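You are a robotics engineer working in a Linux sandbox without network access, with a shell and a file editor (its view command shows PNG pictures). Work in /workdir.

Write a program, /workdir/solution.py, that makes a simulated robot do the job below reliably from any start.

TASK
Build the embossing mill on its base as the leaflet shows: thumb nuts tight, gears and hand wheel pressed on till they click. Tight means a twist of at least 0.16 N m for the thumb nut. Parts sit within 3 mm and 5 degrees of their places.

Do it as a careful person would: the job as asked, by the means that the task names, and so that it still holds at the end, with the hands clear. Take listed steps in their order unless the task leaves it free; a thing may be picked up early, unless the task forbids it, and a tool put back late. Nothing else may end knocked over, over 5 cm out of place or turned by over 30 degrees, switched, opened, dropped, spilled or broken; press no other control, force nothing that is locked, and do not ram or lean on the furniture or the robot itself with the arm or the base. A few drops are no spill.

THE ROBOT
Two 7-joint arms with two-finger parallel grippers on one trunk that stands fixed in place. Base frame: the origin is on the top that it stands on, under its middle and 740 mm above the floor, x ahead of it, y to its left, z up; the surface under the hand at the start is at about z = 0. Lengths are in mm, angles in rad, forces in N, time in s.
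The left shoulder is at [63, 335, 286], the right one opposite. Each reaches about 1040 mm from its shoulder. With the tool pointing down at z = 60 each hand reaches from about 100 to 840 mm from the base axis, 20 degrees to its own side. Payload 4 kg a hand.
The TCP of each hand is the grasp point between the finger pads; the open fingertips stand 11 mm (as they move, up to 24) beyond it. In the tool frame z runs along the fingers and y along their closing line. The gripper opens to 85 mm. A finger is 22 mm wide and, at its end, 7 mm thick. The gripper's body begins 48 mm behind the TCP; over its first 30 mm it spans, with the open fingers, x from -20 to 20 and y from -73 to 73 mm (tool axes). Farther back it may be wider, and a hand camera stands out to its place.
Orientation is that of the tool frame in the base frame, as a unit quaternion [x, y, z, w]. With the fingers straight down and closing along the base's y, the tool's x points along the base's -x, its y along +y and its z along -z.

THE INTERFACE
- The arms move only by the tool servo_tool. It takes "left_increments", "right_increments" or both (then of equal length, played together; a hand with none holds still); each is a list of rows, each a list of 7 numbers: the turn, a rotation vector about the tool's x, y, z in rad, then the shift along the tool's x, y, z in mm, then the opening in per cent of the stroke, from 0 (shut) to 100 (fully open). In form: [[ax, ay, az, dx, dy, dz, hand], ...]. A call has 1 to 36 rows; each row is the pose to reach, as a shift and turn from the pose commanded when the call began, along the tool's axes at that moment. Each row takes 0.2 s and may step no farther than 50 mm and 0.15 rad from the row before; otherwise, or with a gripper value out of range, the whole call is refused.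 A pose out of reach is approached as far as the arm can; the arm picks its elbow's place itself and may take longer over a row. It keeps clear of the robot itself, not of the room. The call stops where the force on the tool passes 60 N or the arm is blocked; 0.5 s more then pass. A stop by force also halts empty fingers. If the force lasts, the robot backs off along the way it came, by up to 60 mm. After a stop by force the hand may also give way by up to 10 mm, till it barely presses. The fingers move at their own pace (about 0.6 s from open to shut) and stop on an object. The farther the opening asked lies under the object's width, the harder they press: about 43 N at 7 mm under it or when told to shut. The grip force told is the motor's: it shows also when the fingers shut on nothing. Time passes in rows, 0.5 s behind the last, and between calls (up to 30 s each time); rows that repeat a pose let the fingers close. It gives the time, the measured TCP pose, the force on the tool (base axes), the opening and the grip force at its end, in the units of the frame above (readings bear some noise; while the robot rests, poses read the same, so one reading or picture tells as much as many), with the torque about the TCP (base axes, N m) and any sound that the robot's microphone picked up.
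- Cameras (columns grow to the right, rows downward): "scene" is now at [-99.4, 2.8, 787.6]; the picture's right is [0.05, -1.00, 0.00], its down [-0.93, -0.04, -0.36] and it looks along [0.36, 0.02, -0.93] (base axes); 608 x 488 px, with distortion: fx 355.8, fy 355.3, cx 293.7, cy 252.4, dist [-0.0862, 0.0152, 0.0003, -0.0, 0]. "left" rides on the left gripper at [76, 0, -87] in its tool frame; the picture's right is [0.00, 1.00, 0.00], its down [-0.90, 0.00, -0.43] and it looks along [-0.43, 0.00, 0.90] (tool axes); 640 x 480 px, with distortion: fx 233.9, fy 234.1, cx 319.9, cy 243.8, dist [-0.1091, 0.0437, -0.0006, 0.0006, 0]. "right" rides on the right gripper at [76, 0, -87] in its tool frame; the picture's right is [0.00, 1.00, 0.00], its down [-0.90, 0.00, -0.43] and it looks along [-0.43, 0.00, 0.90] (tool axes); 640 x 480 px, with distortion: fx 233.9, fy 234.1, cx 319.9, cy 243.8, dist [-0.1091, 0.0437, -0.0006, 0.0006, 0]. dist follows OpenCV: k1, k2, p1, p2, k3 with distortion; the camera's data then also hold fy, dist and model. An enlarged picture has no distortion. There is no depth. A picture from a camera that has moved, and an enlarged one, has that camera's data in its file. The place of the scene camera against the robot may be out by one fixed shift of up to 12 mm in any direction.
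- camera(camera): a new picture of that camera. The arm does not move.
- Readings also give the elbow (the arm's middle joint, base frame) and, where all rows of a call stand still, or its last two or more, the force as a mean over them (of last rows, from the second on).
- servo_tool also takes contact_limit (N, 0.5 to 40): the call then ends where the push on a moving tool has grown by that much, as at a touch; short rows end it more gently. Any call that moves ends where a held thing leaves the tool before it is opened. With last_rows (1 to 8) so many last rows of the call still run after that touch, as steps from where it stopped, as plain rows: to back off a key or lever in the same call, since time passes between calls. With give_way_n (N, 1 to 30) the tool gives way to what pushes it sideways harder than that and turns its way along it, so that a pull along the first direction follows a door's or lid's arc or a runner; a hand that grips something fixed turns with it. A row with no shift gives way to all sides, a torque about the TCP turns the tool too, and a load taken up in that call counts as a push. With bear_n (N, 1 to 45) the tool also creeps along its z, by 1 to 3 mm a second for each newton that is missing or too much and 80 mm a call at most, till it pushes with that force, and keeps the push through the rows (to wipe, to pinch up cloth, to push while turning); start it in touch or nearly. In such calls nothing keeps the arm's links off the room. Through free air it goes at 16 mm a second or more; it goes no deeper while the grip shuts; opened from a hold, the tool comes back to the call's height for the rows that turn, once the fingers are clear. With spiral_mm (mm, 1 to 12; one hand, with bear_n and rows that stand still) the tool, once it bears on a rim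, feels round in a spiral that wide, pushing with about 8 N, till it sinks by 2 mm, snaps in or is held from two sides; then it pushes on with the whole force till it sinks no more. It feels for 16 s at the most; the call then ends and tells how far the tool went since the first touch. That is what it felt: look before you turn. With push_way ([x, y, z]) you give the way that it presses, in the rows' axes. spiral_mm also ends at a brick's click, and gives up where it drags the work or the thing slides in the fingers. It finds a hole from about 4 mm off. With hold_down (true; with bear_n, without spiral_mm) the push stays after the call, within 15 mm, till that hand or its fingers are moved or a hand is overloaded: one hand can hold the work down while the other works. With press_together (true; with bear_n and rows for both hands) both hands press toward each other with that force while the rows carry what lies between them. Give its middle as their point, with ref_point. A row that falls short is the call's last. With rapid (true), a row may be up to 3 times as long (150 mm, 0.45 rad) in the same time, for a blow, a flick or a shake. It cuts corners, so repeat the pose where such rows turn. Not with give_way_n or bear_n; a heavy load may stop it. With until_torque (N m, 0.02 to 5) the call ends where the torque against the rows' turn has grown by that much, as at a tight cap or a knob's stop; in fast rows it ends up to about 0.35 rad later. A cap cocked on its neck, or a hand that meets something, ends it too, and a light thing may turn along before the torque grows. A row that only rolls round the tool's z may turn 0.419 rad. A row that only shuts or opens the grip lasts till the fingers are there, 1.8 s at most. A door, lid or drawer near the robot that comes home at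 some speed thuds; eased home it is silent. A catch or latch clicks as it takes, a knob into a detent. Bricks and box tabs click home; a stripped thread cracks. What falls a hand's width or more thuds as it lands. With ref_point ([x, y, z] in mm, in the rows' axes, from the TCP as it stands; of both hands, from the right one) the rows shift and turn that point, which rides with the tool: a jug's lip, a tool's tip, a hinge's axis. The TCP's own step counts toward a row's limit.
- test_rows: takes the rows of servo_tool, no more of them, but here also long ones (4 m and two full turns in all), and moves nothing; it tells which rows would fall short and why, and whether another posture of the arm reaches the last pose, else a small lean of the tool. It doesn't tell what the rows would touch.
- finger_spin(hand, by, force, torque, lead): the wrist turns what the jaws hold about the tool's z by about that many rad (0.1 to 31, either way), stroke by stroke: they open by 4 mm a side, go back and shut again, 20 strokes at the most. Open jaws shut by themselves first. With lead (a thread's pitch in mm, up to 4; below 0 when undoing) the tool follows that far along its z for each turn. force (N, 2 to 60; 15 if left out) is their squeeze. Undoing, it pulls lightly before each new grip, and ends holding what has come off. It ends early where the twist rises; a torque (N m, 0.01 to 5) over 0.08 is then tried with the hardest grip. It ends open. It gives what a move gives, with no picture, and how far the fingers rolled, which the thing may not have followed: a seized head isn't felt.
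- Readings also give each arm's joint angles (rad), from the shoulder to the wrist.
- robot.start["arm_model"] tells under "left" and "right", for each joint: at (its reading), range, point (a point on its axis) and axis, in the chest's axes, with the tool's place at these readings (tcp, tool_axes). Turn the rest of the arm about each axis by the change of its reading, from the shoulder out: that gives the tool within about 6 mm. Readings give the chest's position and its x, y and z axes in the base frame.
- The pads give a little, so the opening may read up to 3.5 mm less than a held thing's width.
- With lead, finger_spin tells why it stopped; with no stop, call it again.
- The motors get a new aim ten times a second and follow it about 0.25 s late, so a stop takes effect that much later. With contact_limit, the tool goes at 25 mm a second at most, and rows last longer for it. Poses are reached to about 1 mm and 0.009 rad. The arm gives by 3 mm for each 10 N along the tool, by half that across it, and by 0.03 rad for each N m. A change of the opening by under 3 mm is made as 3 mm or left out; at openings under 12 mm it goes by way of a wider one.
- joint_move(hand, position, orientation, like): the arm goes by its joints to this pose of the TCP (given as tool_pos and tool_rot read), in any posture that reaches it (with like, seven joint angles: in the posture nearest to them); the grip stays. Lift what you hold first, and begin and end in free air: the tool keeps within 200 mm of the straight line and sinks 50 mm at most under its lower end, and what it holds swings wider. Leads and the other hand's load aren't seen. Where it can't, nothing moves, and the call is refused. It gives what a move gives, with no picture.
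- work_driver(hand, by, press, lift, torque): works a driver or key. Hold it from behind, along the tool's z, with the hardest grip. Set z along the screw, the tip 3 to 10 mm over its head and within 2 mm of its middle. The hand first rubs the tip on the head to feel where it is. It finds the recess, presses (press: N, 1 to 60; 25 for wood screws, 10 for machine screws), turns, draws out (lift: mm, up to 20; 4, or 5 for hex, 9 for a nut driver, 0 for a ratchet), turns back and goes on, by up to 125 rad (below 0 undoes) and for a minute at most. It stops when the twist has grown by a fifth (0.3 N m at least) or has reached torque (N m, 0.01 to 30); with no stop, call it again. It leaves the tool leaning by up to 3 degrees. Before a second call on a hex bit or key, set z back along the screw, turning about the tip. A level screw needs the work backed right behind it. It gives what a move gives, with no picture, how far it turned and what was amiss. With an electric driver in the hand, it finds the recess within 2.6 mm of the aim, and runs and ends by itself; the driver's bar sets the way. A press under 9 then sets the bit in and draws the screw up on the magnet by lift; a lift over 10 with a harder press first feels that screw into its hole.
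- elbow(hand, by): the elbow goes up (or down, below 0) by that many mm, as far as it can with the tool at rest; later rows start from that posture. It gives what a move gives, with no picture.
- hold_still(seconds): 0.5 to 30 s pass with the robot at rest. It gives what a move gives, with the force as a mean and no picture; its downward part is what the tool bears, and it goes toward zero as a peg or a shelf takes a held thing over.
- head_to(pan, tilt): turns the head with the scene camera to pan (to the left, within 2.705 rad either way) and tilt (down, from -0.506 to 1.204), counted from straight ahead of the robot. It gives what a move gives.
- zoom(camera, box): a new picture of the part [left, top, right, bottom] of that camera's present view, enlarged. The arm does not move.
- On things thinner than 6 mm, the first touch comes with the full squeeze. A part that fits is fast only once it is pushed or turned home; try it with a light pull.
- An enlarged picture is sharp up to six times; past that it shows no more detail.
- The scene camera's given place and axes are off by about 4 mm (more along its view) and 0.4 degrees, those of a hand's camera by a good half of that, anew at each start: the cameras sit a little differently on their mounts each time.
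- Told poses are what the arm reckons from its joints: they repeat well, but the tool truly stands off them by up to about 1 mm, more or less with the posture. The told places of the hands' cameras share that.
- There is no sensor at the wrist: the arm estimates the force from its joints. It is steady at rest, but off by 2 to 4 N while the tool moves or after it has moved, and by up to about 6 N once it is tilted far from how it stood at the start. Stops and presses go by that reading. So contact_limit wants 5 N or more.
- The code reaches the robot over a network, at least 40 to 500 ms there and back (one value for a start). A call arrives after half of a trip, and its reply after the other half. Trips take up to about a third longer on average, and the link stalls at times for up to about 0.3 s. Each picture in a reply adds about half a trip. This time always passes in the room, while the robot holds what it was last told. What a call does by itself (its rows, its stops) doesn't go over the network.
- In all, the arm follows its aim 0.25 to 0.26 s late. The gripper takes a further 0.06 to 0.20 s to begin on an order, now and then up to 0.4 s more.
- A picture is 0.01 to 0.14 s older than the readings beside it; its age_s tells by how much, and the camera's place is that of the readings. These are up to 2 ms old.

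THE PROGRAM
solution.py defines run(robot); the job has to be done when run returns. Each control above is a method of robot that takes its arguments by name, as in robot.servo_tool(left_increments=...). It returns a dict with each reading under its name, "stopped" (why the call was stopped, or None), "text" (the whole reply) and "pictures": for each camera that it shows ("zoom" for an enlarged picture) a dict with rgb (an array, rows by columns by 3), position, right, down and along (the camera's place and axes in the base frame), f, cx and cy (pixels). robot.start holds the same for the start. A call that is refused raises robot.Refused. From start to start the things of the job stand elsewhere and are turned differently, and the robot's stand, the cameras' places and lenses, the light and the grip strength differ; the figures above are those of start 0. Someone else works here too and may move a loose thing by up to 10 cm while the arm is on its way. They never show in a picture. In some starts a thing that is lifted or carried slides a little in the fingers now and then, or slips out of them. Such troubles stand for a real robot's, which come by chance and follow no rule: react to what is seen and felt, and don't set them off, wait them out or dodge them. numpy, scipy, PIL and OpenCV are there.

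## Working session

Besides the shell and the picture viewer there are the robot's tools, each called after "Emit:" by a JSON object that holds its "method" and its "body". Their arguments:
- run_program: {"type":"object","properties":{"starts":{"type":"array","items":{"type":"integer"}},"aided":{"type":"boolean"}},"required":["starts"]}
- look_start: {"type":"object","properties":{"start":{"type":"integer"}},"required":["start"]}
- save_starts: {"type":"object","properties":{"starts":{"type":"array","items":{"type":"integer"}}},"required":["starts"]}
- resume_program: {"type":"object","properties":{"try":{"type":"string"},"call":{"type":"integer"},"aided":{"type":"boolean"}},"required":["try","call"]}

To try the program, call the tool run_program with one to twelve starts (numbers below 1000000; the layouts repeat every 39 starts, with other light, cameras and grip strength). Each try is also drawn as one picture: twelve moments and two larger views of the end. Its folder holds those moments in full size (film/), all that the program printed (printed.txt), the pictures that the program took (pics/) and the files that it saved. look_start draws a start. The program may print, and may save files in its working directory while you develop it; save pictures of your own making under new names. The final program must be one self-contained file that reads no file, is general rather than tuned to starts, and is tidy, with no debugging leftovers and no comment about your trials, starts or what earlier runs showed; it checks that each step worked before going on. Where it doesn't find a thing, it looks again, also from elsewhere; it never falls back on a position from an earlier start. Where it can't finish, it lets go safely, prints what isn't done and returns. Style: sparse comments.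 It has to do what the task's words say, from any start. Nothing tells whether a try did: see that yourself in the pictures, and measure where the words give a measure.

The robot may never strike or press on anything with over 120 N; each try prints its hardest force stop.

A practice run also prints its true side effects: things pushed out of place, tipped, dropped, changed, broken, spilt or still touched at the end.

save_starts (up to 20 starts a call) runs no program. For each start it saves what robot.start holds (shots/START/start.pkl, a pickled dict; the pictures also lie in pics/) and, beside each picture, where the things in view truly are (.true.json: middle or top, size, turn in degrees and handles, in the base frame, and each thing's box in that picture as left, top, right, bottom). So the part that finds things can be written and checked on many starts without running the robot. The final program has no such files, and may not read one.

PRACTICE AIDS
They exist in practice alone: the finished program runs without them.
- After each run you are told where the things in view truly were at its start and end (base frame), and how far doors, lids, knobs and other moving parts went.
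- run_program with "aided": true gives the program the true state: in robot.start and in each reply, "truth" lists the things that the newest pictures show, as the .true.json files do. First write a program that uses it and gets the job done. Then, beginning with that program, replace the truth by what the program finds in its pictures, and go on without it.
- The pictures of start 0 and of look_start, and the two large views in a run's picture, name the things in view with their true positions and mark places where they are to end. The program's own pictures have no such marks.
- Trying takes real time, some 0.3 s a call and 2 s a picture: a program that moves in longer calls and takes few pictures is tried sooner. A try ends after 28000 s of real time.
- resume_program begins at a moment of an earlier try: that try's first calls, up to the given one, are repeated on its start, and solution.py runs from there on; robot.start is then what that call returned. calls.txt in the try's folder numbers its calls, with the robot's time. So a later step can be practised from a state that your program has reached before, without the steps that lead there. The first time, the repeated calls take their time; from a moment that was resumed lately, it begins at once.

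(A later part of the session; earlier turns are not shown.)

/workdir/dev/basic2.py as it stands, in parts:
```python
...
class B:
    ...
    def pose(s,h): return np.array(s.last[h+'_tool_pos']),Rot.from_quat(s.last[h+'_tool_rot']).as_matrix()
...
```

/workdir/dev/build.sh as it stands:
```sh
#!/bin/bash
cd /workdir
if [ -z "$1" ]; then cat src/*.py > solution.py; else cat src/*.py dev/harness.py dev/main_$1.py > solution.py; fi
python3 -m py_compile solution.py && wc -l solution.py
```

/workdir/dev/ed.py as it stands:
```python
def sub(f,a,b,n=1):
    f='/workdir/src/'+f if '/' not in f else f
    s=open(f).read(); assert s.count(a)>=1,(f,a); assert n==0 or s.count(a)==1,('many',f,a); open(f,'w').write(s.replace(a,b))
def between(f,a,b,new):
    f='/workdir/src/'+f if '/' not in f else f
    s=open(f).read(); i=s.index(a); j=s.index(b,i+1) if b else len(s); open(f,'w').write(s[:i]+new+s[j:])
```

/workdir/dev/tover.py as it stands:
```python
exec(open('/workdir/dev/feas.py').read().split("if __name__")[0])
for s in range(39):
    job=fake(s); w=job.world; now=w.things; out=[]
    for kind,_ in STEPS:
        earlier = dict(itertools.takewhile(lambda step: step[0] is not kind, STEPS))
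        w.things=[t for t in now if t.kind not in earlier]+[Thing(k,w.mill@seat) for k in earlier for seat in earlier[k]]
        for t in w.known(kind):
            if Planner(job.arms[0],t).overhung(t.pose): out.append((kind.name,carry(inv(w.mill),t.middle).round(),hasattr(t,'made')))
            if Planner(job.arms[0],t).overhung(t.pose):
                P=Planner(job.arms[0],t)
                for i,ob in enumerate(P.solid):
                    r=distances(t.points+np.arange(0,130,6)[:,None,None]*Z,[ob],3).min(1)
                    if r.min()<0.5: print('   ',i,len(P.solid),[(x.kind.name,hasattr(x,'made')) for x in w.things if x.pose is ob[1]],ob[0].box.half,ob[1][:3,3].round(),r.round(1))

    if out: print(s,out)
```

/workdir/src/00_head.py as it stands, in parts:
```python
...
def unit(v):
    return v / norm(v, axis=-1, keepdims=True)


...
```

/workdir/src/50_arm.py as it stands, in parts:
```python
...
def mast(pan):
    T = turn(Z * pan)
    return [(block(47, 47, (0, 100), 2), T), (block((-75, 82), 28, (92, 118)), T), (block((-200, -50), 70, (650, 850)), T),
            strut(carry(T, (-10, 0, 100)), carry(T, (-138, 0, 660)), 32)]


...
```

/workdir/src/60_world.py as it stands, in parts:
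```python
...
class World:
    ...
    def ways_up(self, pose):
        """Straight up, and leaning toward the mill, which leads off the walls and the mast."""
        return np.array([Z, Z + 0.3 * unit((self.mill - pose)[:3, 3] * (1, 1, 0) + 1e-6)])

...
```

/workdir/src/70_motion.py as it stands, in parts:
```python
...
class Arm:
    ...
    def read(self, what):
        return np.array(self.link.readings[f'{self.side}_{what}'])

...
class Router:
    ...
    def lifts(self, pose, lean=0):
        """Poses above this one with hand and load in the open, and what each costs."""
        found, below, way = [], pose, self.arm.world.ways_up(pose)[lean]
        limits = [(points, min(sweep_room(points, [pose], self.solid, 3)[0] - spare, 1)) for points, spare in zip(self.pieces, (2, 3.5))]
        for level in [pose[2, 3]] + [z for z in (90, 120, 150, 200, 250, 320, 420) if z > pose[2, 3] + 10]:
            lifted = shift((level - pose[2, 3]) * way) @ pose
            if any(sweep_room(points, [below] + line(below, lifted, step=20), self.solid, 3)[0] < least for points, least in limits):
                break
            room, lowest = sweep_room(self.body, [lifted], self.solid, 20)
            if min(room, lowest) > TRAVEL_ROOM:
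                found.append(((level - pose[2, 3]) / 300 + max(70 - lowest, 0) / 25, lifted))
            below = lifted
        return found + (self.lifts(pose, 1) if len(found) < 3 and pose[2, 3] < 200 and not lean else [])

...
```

```bash
cd /workdir && cat src/90_job.py
```

```text
# ---------------------------------------------------------------- the job

PATIENCE = 2500.0


class Job:
    def __init__(self, robot):
        self.link = Link(robot)
        self.world = World(robot.start['head pan, tilt'][0])
        self.head = Camera(self.link, 'scene')
        self.arms = left, right = [Arm(self.link, side, self.world) for side in ('left', 'right')]
        left.other, right.other = right, left
        self.fresh, self.doubts, self.leads, self.peered, self.deadline, self.dragged = [], [], [], [], 0.0, False

    def overview(self, points=None, furnished=True):
        blockers = self.world.mast + [body for arm in self.arms for body in arm.bodies()]
        return self.head.view(points, blockers + (self.world.furniture + self.world.built) * furnished)

    def use(self, arm):
        arm.other.park()
        return arm

    def circle(self, arm, offset):
        """Pictures of the bare base from all round."""
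        mill = self.world.mill
        bearing = np.arctan2(*(mill[:3, 3] - arm.chain.shoulder)[1::-1]) + pi
        way = 1 if (arm.q[6] * arm.chain.sign[6] > 0) else -1
        for yaw, tilt, distance in ((-2.3, 0, 330), (-0.8, 0.3, 270), (0.8, -0.2, 290), (2.3, 0.15, 260)):
            try:
                arm.travel(arm.viewpoint(carry(mill, 40 * Z), upright(bearing + way * yaw + offset, tilt), distance))
            except Trouble:
                continue
            yield arm.look(carry(mill, BASE.shape.corners * 1.1), mill=False)

    def calibrate(self, arm):
        """Fits the hand camera's true seat, and the base, to that hand's pictures."""
        views = []
        for offset in (0.0, 0.4, -0.4):
            views += self.circle(arm, offset)
            found = hand_eye(views, self.world.mill)
            if found:
                arm.camera.correction, self.world.mill = found
                for view in views:
                    view.pose = view.told @ arm.camera.correction
                return views
        raise Trouble(f'the base does not fit the pictures of the {arm.side} hand')

    def find_base(self):
        """The base as the head or else a hand sees it."""
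        for look, points in itertools.product([self.overview] + [arm.look for arm in self.arms], (None, round_about(300 * X, 330))):
            pose = self.world.base_shown(look(points, False))
            if pose is not None:
                return pose
        raise Trouble('the base is not to be seen')

    def prepare(self):
        world = self.world
        world.mill = self.find_base()
        close = self.overview(carry(world.mill, BASE.shape.corners * 1.3), False)
        world.mill = seen = fit_pose([close], BASE.shape, world.mill, [4, 4, 4, 0.005, 0.005, 0.02], [4, 3, 2, 1.5])
        world.face_triangle([close])
        world.find_room(self.overview(furnished=False))
        for arm in reversed(self.arms):
            world.face_triangle(self.calibrate(self.use(arm)))
        self.arms[0].park()
        seen = min((seen @ T for T in HALF_TURN), key=lambda T: norm(rotvec(inv(T) @ world.mill)))
        self.head.correction = inv(close.told) @ world.mill @ inv(seen) @ close.told
        world.find_room(self.overview(furnished=False))
        self.survey()
        rollers = [t.pose for t in world.things if t.kind in (PLAIN_ROLLER, PATTERNED_ROLLER)]
        if len(rollers) == 2 and norm(rollers[0][:3, 3] - rollers[1][:3, 3]) < 90:
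            middle = (rollers[0][:2, 3] + rollers[1][:2, 3]) / 2
            world.furniture.append((CRADLE, frame(rollers[0][:3, :3], (*middle, 0))))

    def survey(self):
        world = self.world
        (front, right), (back, left) = world.bench
        patches = [carry(world.mill, (x, y, 0)) for x in spaced(front, back, 400) for y in spaced(right, left, 400)]
        views = [self.overview(round_about(p, 270)) for p in patches]
        world.update(views, world.mill[:3, 3], 1000)
        return views

    def inspect(self, arm, place, radius):
        view = arm.look(round_about(place, radius))
        self.fresh = self.world.update([view], place, radius)
        return view

    def scan(self, place, kind):
        """Brings a hand over the place and looks for parts that lie any way; returns its widest view, if it got there."""
        self.world.upset.add(kind)
        if arm := self.peer(place):
            view, views = self.inspect(arm, place, 230), arm.look_round(round_about(place, 170))
            if len(views) > 2:
                self.fresh += self.world.trace(views, kind, place, 200)
            return view

    def revisit(self, thing):
        self.world.forget(thing)
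        self.scan(thing.middle, thing.kind)

    def confirm(self, arm, thing):
        """Looks for a thing from where the hand is: at its place, then round about and lying otherwise, then from farther off."""
        def others(least):
            return sum(t.score > least for t in self.world.known(thing.kind) if t is not thing)

        known, well_seen = others(0), others(WELL_SEEN)
        self.inspect(arm, thing.middle, 120)
        if others(WELL_SEEN) <= well_seen:
            self.world.upset.add(thing.kind)
            self.inspect(arm, thing.middle, 230)
        self.world.forget(thing)
        if others(0) <= known and not any(t.kind is thing.kind and norm(t.middle - thing.middle) < 30 for t in self.fresh):
            self.revisit(thing)

    def cheapest(self, things, *target):
        best = None
        for thorough in (False, True):
            for arm, thing in itertools.product(sorted(self.arms, key=lambda a: a.parked), sorted(things, key=lambda t: t not in self.fresh)):
                # Parts close to the mill go first, since they get harder to reach as it grows.
                aside = np.clip(distances(thing.points, self.world.built[:1], 50).min(), 10, 50) / 25
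                extra = 0.6 * arm.parked + 1.2 * (arm.parked or thing not in self.fresh) + 2 * max(1.3 - thing.score, 0) + aside
                plan = Planner(arm, thing, thorough).plan(*target, bound=best.cost - extra if best else np.inf)
                best = plan._replace(cost=plan.cost + extra) if plan else best
            if best:
                return best

    def seating(self, things, seats):
        kind = things[0].kind
        return self.cheapest(things, [self.world.mill @ seat for seat in seats], kind.twins, kind.entry, kind.drop)

    def laying(self, thing, rest, places):
        return self.cheapest([thing], places, thing.kind.laid(rest), 20, 0)

    def discomfort(self, spots, thing):
        """How ill places on the bench suit the hands for taking the thing from there."""
        obstacles = self.world.obstacles(thing) + [arm.chain.column() for arm in self.arms]
        low, high = (distances(spots * (1, 1, 0) + z * Z, obstacles, 250) - thing.kind.shape.radius for z in (10, 100))
        near, far = np.sort([norm(spots[:, :2] - arm.chain.shoulder[:2], axis=1) for arm in self.arms], 0)
        cost = np.maximum(70 - low, 0) / 10 + np.maximum(150 - high, 0) / 40 + np.maximum(np.abs(near - 420) - 100, 0) / 25
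        return cost + np.clip(far - 560, 0, 150) / 300 + 100 * ~self.world.over_bench(spots, 90)

    def clearings(self, thing):
        """Two open places on the bench, handy for the arms, as frames turned all round."""
        spots = np.array([(x, y, 0) for x in range(150, 600, 25) for y in range(-500, 501, 25)], float)
        way = norm((spots - thing.middle)[:, :2], axis=1)
        cost = self.discomfort(spots, thing) + way / 400 + (way < 40)
        first = spots[cost.argmin()]
        second = spots[np.argmin(cost + 100 * (norm(spots - first, axis=1) < 150))]
        return [shift(spot) @ T for spot in (first, second) for T in rolls(Z, 8)]

    def leads_on(self, plan, seats):
        """Whether the thing, laid as planned, could be brought to a seat or turned nearer to upright."""
        thing, pose = plan.thing, plan.thing.pose
        thing.pose = plan.seat @ plan.twin
        rest = thing.kind.rest_of(thing.pose)
        onward = self.seating([thing], seats) or (rest and self.laying(thing, min(rest - 1, 1), self.clearings(thing)))
        thing.pose = pose
        return bool(onward)

    def regrasp(self, thing, seats):
        now = thing.kind.rest_of(thing.pose)
        for rest in sorted({0, min(now, 1), now}):
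            places = self.clearings(thing)
            while len(places) > 10 and (plan := self.laying(thing, rest, places)):
                if self.leads_on(plan, seats):
                    return plan
                places = [place for place in places if place is not plan.seat]

    def hemmed_in(self, kind):
        """The parts of a kind that lie so near the mill that no hand could take them once the steps before theirs are done."""
        world, now = self.world, self.world.things
        earlier = dict(itertools.takewhile(lambda step: step[0] is not kind, STEPS))
        near = [t for t in world.known(kind) if distances(t.points, world.built[:1], 80).min() < 80]
        world.things = [t for t in now if t.kind not in earlier] + [Thing(k, world.mill @ seat) for k in earlier for seat in earlier[k]]
        planners = {thing: [Planner(arm, thing) for arm in self.arms] for thing in near}
        world.things = now
        return [thing for thing in near if not any(planner.can_pick() for planner in planners[thing])]

    def in_place(self, thing, seat, twin):
        """The plan, without a grasp, for a thing that is on its seat already, and that seat."""
        arm = min(self.arms, key=lambda a: a.parked)
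        return Plan(0, arm, thing, None, None, arm.gap, self.world.mill @ seat, twin, 0), seat

    def choose(self, kind, seats):
        """A plan that brings a part to one of the seats, else to a better place on the bench."""
        if not seats:
            return next(filter(None, (self.laying(thing, 0, self.clearings(thing)) for thing in self.hemmed_in(kind))), None), None
        things = sorted(self.world.known(kind), key=lambda t: t not in self.fresh)
        if thing := next(filter(self.world.nest, things), None):
            return self.in_place(thing, *self.world.nest(thing))
        plan = self.seating(things, seats)
        if plan:
            return plan, min(seats, key=lambda s: norm(self.world.mill @ s - plan.seat))
        return next(filter(None, (self.regrasp(thing, seats) for thing in things)), None), None

    def shove(self, thing):
        """Slides a thing that no hand can take to a more open place; if it has to be done again, by the other hold."""
        moves = np.array([length * T[:3, 0] for length in (40, 80, 120) for T in rolls(Z, 16)])
        moves = moves[np.argsort(self.discomfort(thing.middle + moves, thing) + norm(moves, axis=1) / 200)]
        planners, holds = [Planner(arm, thing) for arm in self.arms], (not self.dragged, self.dragged)
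        for choosy, on_top, move in itertools.product((True, False), holds if thing.points[:, 2].min() < 4 else [False], moves):
            sweeps = [sweep for planner in planners for sweep in itertools.islice(planner.sweeps(unit(move), norm(move), on_top), 3)]
            if sweeps and choosy and not any(planner.can_pick(move) for planner in planners):
                continue
            for _, arm, start, end in sorted(sweeps, key=lambda s: s[0])[:2]:
                near, above = way_out(start)
                try:
                    self.use(arm).travel(above, [near, start, end, *way_out(end)], 0)
                except Trouble:
                    continue
                self.dragged = on_top
                thing.pose = shift(arm.sweep(start, end, on_top)) @ thing.pose
                return self.revisit(thing)
        self.revisit(thing)
        raise Trouble(f'no hand can take the {thing.kind.name}')

    def promising(self, kind):
        """The parts that are known, but for unclear ones to which a search has led before."""
        return [t for t in self.world.known(kind) if t.score > WELL_SEEN or all(norm(t.middle - lead) > 30 for lead in self.leads)]

    def search(self, kind, last_seen, count=1):
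        """Looks for a missing part from the head, then with the hands: on the mill, where the head cannot see, everywhere."""
        world = self.world
        world.upset.add(kind)
        for arm in self.arms:
            arm.park()
        spots = world.spots(35, 30)
        spots = spots[distances(spots, world.furniture + world.mast + [a.chain.column() for a in self.arms] + world.built[:1], 20) > 15]
        before, shown = world.known(kind), np.any([view.shows(spots) for view in self.survey()], 0)
        for thing in world.known(kind):
            if all(norm(t.middle - thing.middle) > 15 for t in before):
                self.revisit(thing)
        if len(self.promising(kind)) < count:
            self.scan(carry(world.mill, 70 * Z), kind)
        near, likely = norm(spots[:, None] - spots, axis=2), np.exp(-norm(spots - last_seen, axis=1) / 200)
        for unseen in ((near[~shown] < 45).any(0) | (likely > 0.4), np.ones(len(spots), bool)):
            while unseen.any() and len(self.promising(kind)) < count:
                best = np.argmax(unseen * ((near < 130) @ (unseen * likely)))
                if view := self.scan(spots[best], kind):
                    unseen &= ~(view.shows(spots) & (near[best] < 150))
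                unseen &= near[best] > 60
        if not world.known(kind):
            raise Hopeless(f'no {kind.name} is to be found')
        if promising := self.promising(kind):
            world.things = [t for t in world.things if t in promising or t not in world.known(kind)]
        self.leads += [t.middle for t in world.known(kind)]

    def peer(self, place):
        """Brings a hand's camera to where it sees the place, and has not looked from yet; returns that arm, if there is one."""
        blockers = self.world.mast + self.world.furniture + self.world.built + [arm.chain.column() for arm in self.arms]
        around, found = round_about(place, 35), []
        for arm, tilt, yaw in itertools.product(self.arms, (0, -0.3, -0.6), spaced(-pi, pi, 0.7)):
            pose = arm.viewpoint(place, upright(yaw, tilt), 320)
            costs = arm.options(pose, [], arm.obstacles(whole=False))[1]
            eye = carry(pose, arm.camera.mount[:3, 3])
            hidden = np.any([shape.hides(carry(inv(T), around), carry(inv(T), eye), 0) for shape, T in blockers], 0).mean()
            if len(costs) and hidden < 0.7 and arm.room([shift(0, 0, h) @ pose for h in range(0, 120, 30)], 85) > 20:
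                again = sum(apart(T, pose) < 50 and angle(T, pose) < 0.8 for T in self.peered)
                found.append((costs.min() + 4 * hidden - tilt + 0.6 * (arm.parked + again) + 0.15 * angle(arm.tool, pose), arm, pose))
        for _, arm, pose in sorted(found, key=lambda f: f[0])[:5]:
            try:
                self.use(arm).travel(pose, opening=85)
                self.peered.append(pose)
                return arm
            except Trouble:
                continue

    def approach(self, kind, seats):
        """Brings a hand over a part and looks at it from close by; returns the plan for it, and its seat."""
        self.fresh, last_seen = [], self.world.mill[:3, 3]
        for looks in range(10):
            if self.link.readings['time_s'] > self.deadline:
                raise Hopeless(f'the {kind.name} takes too long')
            if seats and not self.world.known(kind):
                self.search(kind, last_seen)
            plan, seat = self.choose(kind, seats)
            if (plan and not plan.grasp) or not (plan or seats):
                return plan, seat
            if plan is None:
                thing = min(self.world.known(kind), key=lambda t: t not in self.fresh)
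                (self.shove if thing in self.fresh and norm(thing.middle - last_seen) < 15 else self.revisit)(thing)
                last_seen = thing.middle
                continue
            arm, above, last_seen = plan.arm, shift(0, 0, LOOK_HEIGHT) @ plan.pick, plan.thing.middle
            if plan.thing in self.fresh and apart(arm.tool, above) < 50 and angle(arm.tool, above) < 0.4:
                return plan, seat
            try:
                self.use(arm).travel(above, [plan.pick], plan.opening)
            except Trouble as trouble:
                print(f'{trouble}; trying another way')
                arm.setbacks.append(plan.pick)
                continue
            if plan.thing in self.fresh and looks > 2:
                return plan, seat
            self.confirm(arm, plan.thing)
        raise (Trouble if seats else Hopeless)(f'the {kind.name} cannot be approached')

    def take(self, plan):
        arm, thing, pick = plan.arm, plan.thing, plan.pick
        above = shift(0, 0, LOOK_HEIGHT) @ pick
        over = thing.kind.height(thing.pose) + 8 - carry(pick, hand_shape(round(plan.opening)).corners)[:, 2].min()
        aside = apart(arm.tool, above) > 4 or angle(arm.tool, above) > 0.05
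        arm.straight(*[above] * bool(aside), shift(0, 0, over) @ pick, opening=plan.opening)
        if not arm.straight(pick, contact_limit=9):
            raise Trouble(f'something is in the way of the fingers at the {thing.kind.name}')
        arm.grip(max(plan.grasp.width - 11, 0))
        if abs(arm.gap - plan.grasp.width + 1) > 3.5:
            raise Trouble(f'the fingers did not close on the {thing.kind.name}')
        arm.load, arm.held = thing, inv(plan.grasp.pose)
        if arm.sight_load() < 0.4 and not arm.setbacks:
            arm.load = None
            raise Trouble(f'the {thing.kind.name} is not where the fingers expected it')

    def set_down(self, plan):
        arm, place = plan.arm, plan.seat @ plan.twin
        arm.travel(shift(0, 0, 30) @ place @ inv(arm.held), [place @ inv(arm.held)])
        arm.sight_load()
        arm.straight(shift(0, 0, 10) @ place @ inv(arm.held))
        arm.straight(shift(0, 0, -1.5) @ place @ inv(arm.held), step=2, contact_limit=6)
        arm.let_go(70 * Z)

    def unload(self, arm):
        """Puts what the hand holds back on the bench."""
        thing = arm.load
        if thing.points[:, 2].min() < 10 and thing.overlap(self.world.built) < 0:
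            return arm.let_go(70 * Z)
        arm.sight_load()
        kind, grasp, planner = thing.kind, Grasp(0, inv(arm.held), arm.gap), Planner(arm, thing)
        for rest in sorted(range(len(kind.rests)), key=lambda i: (i > 0, i != kind.rest_of(thing.pose))):
            cost, *where = planner.placing(grasp, planner.places(grasp, self.clearings(thing), kind.laid(rest), 6), 20, 6)
            if cost < np.inf:
                return self.set_down(Plan(cost, arm, thing, grasp, None, None, *where))
        raise Trouble(f'there is no place to put the {kind.name} down')

    def recover(self, plan):
        """Frees the hand after a mishap and looks where the part now is."""
        arm, thing = plan.arm, plan.thing
        if arm.load:
            self.unload(arm)
        elif arm.room([arm.tool], arm.gap) < TRAVEL_ROOM or arm.tool[2, 3] < 90:
            arm.grip(max(arm.opening, plan.opening))
            arm.straight(shift(0, 0, 70) @ arm.tool, contact_limit=20)
        count = len([t for t in self.world.known(thing.kind) if t is not thing]) + 1
        thing.pose = shift(0, 0, 15 - thing.middle[2]) @ thing.pose
        self.revisit(thing)
        if len(self.world.known(thing.kind)) < count:
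            self.search(thing.kind, thing.middle, count)

    def fit(self, kind, seats):
        """Brings one part of the kind onto one of the seats, and tells whether it sits right; without seats, only makes room."""
        plan, self.leads, self.peered, self.deadline, self.dragged = None, [], [], self.link.readings['time_s'] + PATIENCE, False
        for arm in self.arms:
            arm.setbacks = []
        for _ in range(16):
            try:
                if plan:
                    self.recover(plan)
                    plan = None
                plan, seat = self.approach(kind, seats)
                if plan is None:
                    return True
                if plan.grasp:
                    self.take(plan)
                if seat is not None:
                    return FITTINGS.get(kind, Fitting)(plan, seat).run()
                self.set_down(plan)
                plan = None
            except Trouble as trouble:
                print(f'{trouble}; trying again')
                if plan and plan.thing.seat is not None:
                    return False
                if plan and plan.grasp and not isinstance(trouble, Slipped):
                    plan.arm.setbacks.append(plan.seat @ plan.twin @ plan.grasp.pose if plan.arm.load else plan.pick)
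        raise Hopeless(f'the {kind.name} could not be fitted')

    def make_way(self):
        for kind, _ in STEPS[1:]:
            with contextlib.suppress(Hopeless):
                self.fit(kind, [])

    def retighten(self):
        """Goes over the nuts once more, since the stack may have settled under the first ones."""
        nuts = [t for t in self.world.things if t.kind is NUT and t.seat is not None]
        return [Screwing(*self.in_place(nut, nut.seat, np.eye(4))).retighten() for nut in nuts]

    def build(self):
        self.prepare()
        self.make_way()
        for kind, seats in STEPS:
            home = [self.fit(kind, self.world.open_seats(kind)) for _ in seats]
            self.doubts += [kind.name for good in (self.retighten() if kind is NUT else home) if not good]

    def clear_hands(self):
        for arm in self.arms:
            with excused():
                if arm.load:
                    self.unload(arm)
            with excused():
                if arm.load:
                    arm.straight(shift(0, 0, -arm.tool[2, 3]) @ arm.tool, contact_limit=6)
                    arm.let_go(70 * Z)
            arm.park()


def run(robot):
    job = Job(robot)
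    try:
        job.build()
    except (Trouble, Hopeless) as trouble:
        print(f'Stopped: {trouble}.')
    job.clear_hands()
    missing = [f'{job.world.wanted(kind)} x {kind.name}' for kind, _ in STEPS if job.world.wanted(kind)]
    for heading, names in (('Not fitted', missing), ('Not found to be fully home', job.doubts)):
        if names:
            print(f'{heading}: {", ".join(names)}.')
    if not missing and not job.doubts:
        print('The mill is built.')
```

```bash
cd /workdir && export OMP_NUM_THREADS=1 && python3 - <<'E'
exec(open('dev/ed.py').read())
sub('src/60_world.py','''        """Straight up, and leaning toward the mill, which leads off the walls and the mast."""
        return np.array([Z, Z + 0.3 * unit((self.mill - pose)[:3, 3] * (1, 1, 0) + 1e-6)])''','''        """Straight up, and leaning ever more toward the mill, which leads off the walls and the mast."""
        return Z + np.outer((0, 0.3, 0.6), unit((self.mill - pose)[:3, 3] * (1, 1, 0) + 1e-6))''')
sub('src/70_motion.py','''(self.lifts(pose, 1) if len(found) < 3 and pose[2, 3] < 200 and not lean else [])''','''(self.lifts(pose, lean + 1) if len(found) < (3, 1, 0)[lean] and pose[2, 3] < 200 else [])''')
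E
python3 dev/tover.py; (time python3 dev/dry.py 18 25) 2>&1 | tail -60 | cut -c1-220
```

```text
    16 32 [('yellow gear', True)] [21.18 21.24  6.  ] [ 440. -370.    0.] [-4. -6.  0.  3.  3.  3.  3.  3.  3.  3.  3.  3.  3.  3.  3.  3.  3.  3.  3.  3.  3.  3.]
5 [('top bridge', array([ 200., -407.,   16.]), False)]
    16 32 [('hand wheel', True)] [27.84 27.92 20.  ] [ 440. -445.    0.] [-4.  -6.  -6.  -2.  -4.9 -4.9 -4.   2.   3.   3.   3.   3.   3.   3.   3.   3.   3.   3.   3.   3.   3.   3. ]
7 [('top bridge', array([ 177., -248.,   16.]), False)]
    16 32 [('yellow gear', True)] [21.18 21.24  6.  ] [ 440. -320.    0.] [-4. -6.  0.  3.  3.  3.  3.  3.  3.  3.  3.  3.  3.  3.  3.  3.  3.  3.  3.  3.  3.  3.]
13 [('top bridge', array([ 158., -289.,   16.]), False)]
    15 32 [('yellow gear', True)] [21.18 21.24  6.  ] [ 440. -325.    0.] [-4. -6.  0.  3.  3.  3.  3.  3.  3.  3.  3.  3.  3.  3.  3.  3.  3.  3.  3.  3.  3.  3.]
    16 32 [('hand wheel', True)] [27.84 27.92 20.  ] [ 440. -395.    0.] [-4. -6. -6.  0.  3.  3.  3.  3.  3.  3.  3.  3.  3.  3.  3.  3.  3.  3.  3.  3.  3.  3.]
16 [('top bridge', array([  96., -311.,   16.]), False)]
    20 32 [('plain roller', False)] [16.25 98.   16.21] [248. -40.  54.] [ 3.   3.   3.   3.   3.   1.5 -4.  -2.2 -4.3 -4.3  1.5  3.   3.   3.   3.   3.   3.   3.   3.   3.   3.   3. ]
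19 [('thumb nut', array([  -8., -109.,    9.]), False)]
    16 33 [('yellow gear', True)] [21.18 21.24  6.  ] [ 440. -445.    0.] [-4. -6.  0.  3.  3.  3.  3.  3.  3.  3.  3.  3.  3.  3.  3.  3.  3.  3.  3.  3.  3.  3.]
    17 33 [('blue gear', True)] [21.18 21.24  6.  ] [ 440. -515.    0.] [-4. -6.  0.  3.  3.  3.  3.  3.  3.  3.  3.  3.  3.  3.  3.  3.  3.  3.  3.  3.  3.  3.]
21 [('top bridge', array([ 236., -304.,   16.]), False)]
    16 32 [('yellow gear', True)] [21.18 21.24  6.  ] [ 440. -445.    0.] [-4. -6.  0.  3.  3.  3.  3.  3.  3.  3.  3.  3.  3.  3.  3.  3.  3.  3.  3.  3.  3.  3.]
30 [('top bridge', array([ 137., -273.,   16.]), False)]
    20 32 [('plain roller', False)] [16.25 98.   16.21] [298. -90.  54.] [ 3.   3.   3.   3.   3.   1.6 -0.8 -0.8 -0.8  1.6  3.   3.   3.   3.   3.   3.   3.   3.   3.   3.   3.   3. ]
35 [('thumb nut', array([   6., -124.,    9.]), False)]
18 61s 497sim 336calls c4 c4 EARLY side cheek way5s feed:l feed:l side:l side:lr3 plai:rr18 whit:r whit:l patt:lt10 blac:lr10 blac:lr10 pres:l pres:r top:r thum:r thum:r thum:rt20 thum:rt20 yell:rt90(10s) blue:rt74 hand:
25 82s 507sim 348calls c4 c4 way4s feed:r feed:l side:l side:lt53r7(10s) plai:lr21 whit:r whit:lt20 patt:l blac:lt20r11 blac:rt20r11 pres:r pres:l top:r thum:r thum:l(10s) thum:l thum:lt20(12s) yell:lt37 blue:lt37 hand:l

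real	2m22.952s
user	2m20.478s
sys	0m2.448s
```

```bash
cd /workdir && dev/s 030 200 | grep -A12 "start57" | head -40; ls runs | grep -E "start(57|96|135|174|213|18)$"; cat dev/harness.py; cat dev/main_steps.py
```

```text
## 030_start57
  0 way@28: RELOC
  4 side c@87: sp
  7 white @135: [144 left fingers] RELOC sp
  8 patter@190: SL198(0.55 4,-3,-2d)
  9 black @206: [214 left fingers]
  10 black@242: sp
  11 press@258: thud266 [266 left fingers]
  16 thumb@366: sp OFF386[0.87, -0.43, 1.83, 7.74, -0.54, -0.43] [386 SQUARE [   2.2    -3.08   30.45 -162.28 ]
  17 thumb@398: OFF413[0.85, -1.07, 0.79, 6.59, 0.32, -0.44] [413 SQUARE [   3.65   -1.66   31.35 -173.29 ]
  20 hand @470: [470 SEARCH]
## 030_start58
  0 way@28: RELOC
028_start18
030_start57
037_start135


# ======== dev harness
import pickle, time, os, traceback, sys
np.set_printoptions(precision=2, suppress=True, linewidth=200)
_LOG = sys.stdout if '_OFFLINE' in globals() else open('log.txt', 'w'); _N = [0]; _T0 = time.time(); _S = [0.0]; _ROBOT = [None]; _CMD = {}
def log(*a):
    print(f'[{_N[0]} {_S[0]:.0f}s r{time.time()-_T0:.0f}]', *a, file=_LOG, flush=True)
_print = print
def print(*a, **k):
    if 'file' in k: _print(*a, **k)
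    elif '_OFFLINE' in globals(): _print(*a, **k)
    else: log('PRINT', *a)
def pv(T): return np.r_[T[:3, 3], np.degrees(rotvec(T))]
_call = Link.__call__
def _logged(self, control, **arguments):
    try: r = _call(self, control, **arguments)
    except Trouble as e: log('REFUSED', e); raise
    _N[0] += 1; _S[0] = r.get('time_s', _S[0])
    hard = [l for l in r.get('text', '').split('\n') if 'hardest' in l]
    if hard and hard != _CMD.get('hard'): _CMD['hard'] = hard; log('PRINT', 'LEAN', hard[0][-8:])
    if _N[0] > _CMD.get('cap', 1e9) or time.time() > _CMD.get('tcap', 1e18): raise RuntimeError('CAP')
    if control == 'zoom':
        p = dict(r['pictures']['zoom']); p['rgb'] = cv2.imencode('.jpg', p['rgb'], [1, 97])[1]; p['readings'] = {k: v for k, v in self.readings.items() if k not in ('pictures', 'text', 'arm_model')}
        pickle.dump(p, open(f'z{_N[0]}.pkl', 'wb')); log('zoom', arguments['camera'], arguments['box'])
    else:
        h = arguments.get('hand') or ('left' if 'left_increments' in arguments else 'right')
        n = len(arguments.get(h + '_increments', ()))
        R = self.readings
        M = frame(Rotation.from_quat(R[h + '_tool_rot']).as_matrix(), R[h + '_tool_pos'])
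        if n and not r['stopped'] and h in _CMD and 'bear_n' not in arguments: row = arguments[h + '_increments'][-1]; _CMD[h] = _CMD[h] @ shift(row[3:6]) @ turn(row[:3])
        else: _CMD[h] = M
        err = np.r_[(M - _CMD[h])[:3, 3], np.degrees(rotvec(M @ inv(_CMD[h])))].round(1)
        log(control, h, n, {k: v for k, v in arguments.items() if 'increments' not in k and k not in ('hand', 'position', 'orientation')}, R[h + '_tool_pos'], 'gap', R[h + '_finger_gap'], 'F', R[h + '_wrist_force'], 'err', err, 'STOP ' + r['stopped'] if r['stopped'] else '', ('HEARD ' + str(r['heard'])) if r.get('heard') else '')
        if control not in ('servo_tool',) or r['stopped'] or set(arguments) - {h + '_increments', 'contact_limit'} or 'click' in r['text'] or 'thud' in r['text']: log('   text:', ' | '.join(l for l in r['text'].split('\n') if not l.startswith(('left_', 'right_', 'chest', 'head', 'time_s'))))
    return r
Link.__call__ = _logged
class _P(pickle.Pickler):
    def persistent_id(self, o):
        if o is _ROBOT[0]: return '@robot'
        if isinstance(o, np.ndarray):
            for i, (_, seats) in enumerate(STEPS):
                for j, x in enumerate(seats):
                    if x is o: return f'STEPS[{i}][1][{j}]'
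        if isinstance(o, (type, Kind, Shape)):
            for k, v in globals().items():
                if v is o: return k
class _U(pickle.Unpickler):
    def persistent_load(self, k): return _ROBOT[0] if k == '@robot' else eval(k)
def save(job, name):
    job.link.readings.pop('pictures', None)
    _P(open(name + '.ck', 'wb')).dump((job, _N[0])); log('CKPT', name, 'call', _N[0])
def restore(path):
    job, _N[0] = _U(open(path, 'rb')).load(); job.link.clicks = 0
    for a in job.arms: a.setbacks = []
    job.world.upset = set(); job.doubts = []
    for t in job.world.things:
        if t.seat is not None: t.seat = [x for _, S in STEPS for x in S if np.allclose(x[:3, 3], t.seat[:3, 3])][0]
    job.link.readings.update(_ROBOT[0].start); return job
_update = World.update
def _upd(self, views, near, reach, *a, **k):
    if '_OFFLINE' not in globals(): _P(open(f'w{_N[0]}.ck', 'wb')).dump((self, near, reach, a))
    seen = _update(self, views, near, reach, *a, **k)
    log('update', len(self.loose), 'STRAY' * bool(a and a[0]), [(t.kind.name, *t.middle.round(1).tolist(), round(float(np.degrees(np.arctan2(t.pose[1, 0], t.pose[0, 0])))), f'r{t.kind.rest_of(t.pose)}t{np.degrees(np.arccos(np.clip(t.pose[2, 2], -1, 1))):.0f}', round(float(t.score), 2)) for t in seen])
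    return seen
World.update = _upd

_trace = World.trace
def _tr(self, views, kind, *a):
    if '_OFFLINE' not in globals(): _P(open(f't{_N[0]}.ck', 'wb')).dump((self, kind, len(views), a))
    t0 = time.time(); seen = _trace(self, views, kind, *a)
    log('trace', kind.name, len(views), [(*t.middle.round(1).tolist(), f'r{t.kind.rest_of(t.pose)}t{np.degrees(np.arccos(np.clip(t.pose[2, 2], -1, 1))):.0f}', round(float(t.score), 2)) for t in seen], f'({time.time()-t0:.0f}s)')
    return seen
World.trace = _tr

def _wrap(cls, name, fmt):
    f = getattr(cls, name)
    def g(self, *a, **k):
        t = time.time(); r = f(self, *a, **k); log(name, fmt(self, r, *a, **k), f'({time.time()-t:.1f}s)'); return r
    setattr(cls, name, g)
_wrap(Job, 'choose', lambda s, r, *a: r[0] and ('NESTED' if not r[0].grasp else (r[0].thing.kind.name, r[0].arm.side, round(float(r[0].cost), 2), 'grasp', pv(r[0].grasp.pose), 'tilt', round(float(np.degrees(np.arccos(np.clip(-(r[0].thing.pose @ r[0].grasp.pose)[2, 2], -1, 1))))), 'open', r[0].opening, 'rel', round(float(r[0].release), 1), 'RELOCATE' if r[1] is None else r[1][:3, 3])))
_sl = Arm.sight_load
def _sl2(arm):
    h = arm.held; r = _sl(arm); c = arm.load.kind.shape.mid
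    log('sight_load', r if r is None else np.round(r, 2), 'moved', carry(arm.held, c) - carry(h, c), np.degrees(rotvec(arm.held @ inv(h))), 'at', carry(arm.held, c)); return r
Arm.sight_load = _sl2
_sh = Job.shove
def _sh2(job, t): log('PRINT', 'SHOVE', t.middle); return _sh(job, t)
Job.shove = _sh2
_se = Job.search
def _se2(job, *a): log('PRINT', 'SEARCH'); return _se(job, *a)
Job.search = _se2
_ts = Screwing.take_square
def _ts2(f, h): log('PRINT' if h > 5 else '', 'SQUARE', h); return _ts(f, h)
Screwing.take_square = _ts2
_wrap(Fitting, 'sight_seat', lambda s, r, *a: (pv(inv(s.world.mill @ s.seat) @ s.place), 'part', pv(inv(s.place) @ s.arm.tool @ s.arm.held @ inv(s.plan.twin))))
_wrap(Fitting, 'advance', lambda s, r, *a: (r, a, 'part', pv(inv(s.place) @ s.arm.tool @ s.arm.held @ inv(s.plan.twin))))
_wrap(Fitting, 'offset', lambda s, r: (s.kind.name, round(float(r[0]), 2), pv(r[1])))
_wrap(Fitting, 'push', lambda s, r, *a: ('felt', round(float(s.felt), 1)))
_pr = Arm.press
def _pr2(arm, *a, **k):
    r = _pr(arm, *a, **k); log('pressed', round(float(r), 2), 'moment', arm.read('moment')); return r
Arm.press = _pr2
if os.path.exists('/workdir/dev/hook.py') and '_OFFLINE' not in globals(): exec(open('/workdir/dev/hook.py').read())
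_fg = Thing.orient
def _fg2(t, views, earlier, *a):
    p = t.pose; _fg(t, views, earlier, *a)
    if earlier and earlier[0] is t and angle(p, t.pose) > 1: log('PRINT', 'FLIPPED in hand', round(float(t.sure), 1))
Thing.orient = _fg2
def run(robot):
    _ROBOT[0] = robot
    cfg = eval(open('/workdir/dev/cfg.txt').read())
    try:
        if cfg.get('from'):
            job = restore('/workdir/runs/' + cfg['from'] + '.ck')
            for a in job.arms: a.parked = bool(a.tool[2, 3] > 700); a.opening = a.gap
            exec(cfg.get('exec', ''))
        else:
            job = Job(robot); job.prepare(); save(job, 'prepared')
            log('mill', pv(job.world.mill), 'bench', job.world.bench.ravel(), 'corr', [pv(c.correction) for c in (job.arms[0].camera, job.arms[1].camera, job.head)])
        if not cfg.get('from'): log('===== 0 way'); _CMD.update(cfg=cfg, step=0, drops=0); job.make_way(); save(job, 'p0')
        n = 0
        for kind, seats in STEPS:
            for k in range(len(seats)):
                n += 1
                if n > cfg.get('upto', 20): return
                if n in cfg.get('skip', ()) or len(job.world.open_seats(kind)) < len(seats) - k: continue
                log('=====', n, kind.name); _CMD.update(cap=_N[0] + cfg.get('cap', 220), tcap=min(time.time() + cfg.get('tcap', 1500), _T0 + cfg.get('total', 7200)), step=n, cfg=cfg, drops=0)
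                log('RESULT', job.fit(kind, job.world.open_seats(kind))); save(job, f'p{n}')
            if kind is NUT and job.world.wanted(YELLOW_GEAR) and not cfg.get('noretight'): log('===== 17b again'); _CMD.update(cap=_N[0] + 200); r = job.retighten(); log('RESULT', all(r), r); save(job, 'p17b')
        job.clear_hands(); log('DONE'); _print('DONE', _T0, time.time())
    except Exception:
        log(traceback.format_exc()); _print('EXC', traceback.format_exc()[-150:], _T0, time.time())
```

```bash
cd /workdir && dev/build.sh steps && cp -r src bak/src_044
```

```text
2529 solution.py
```

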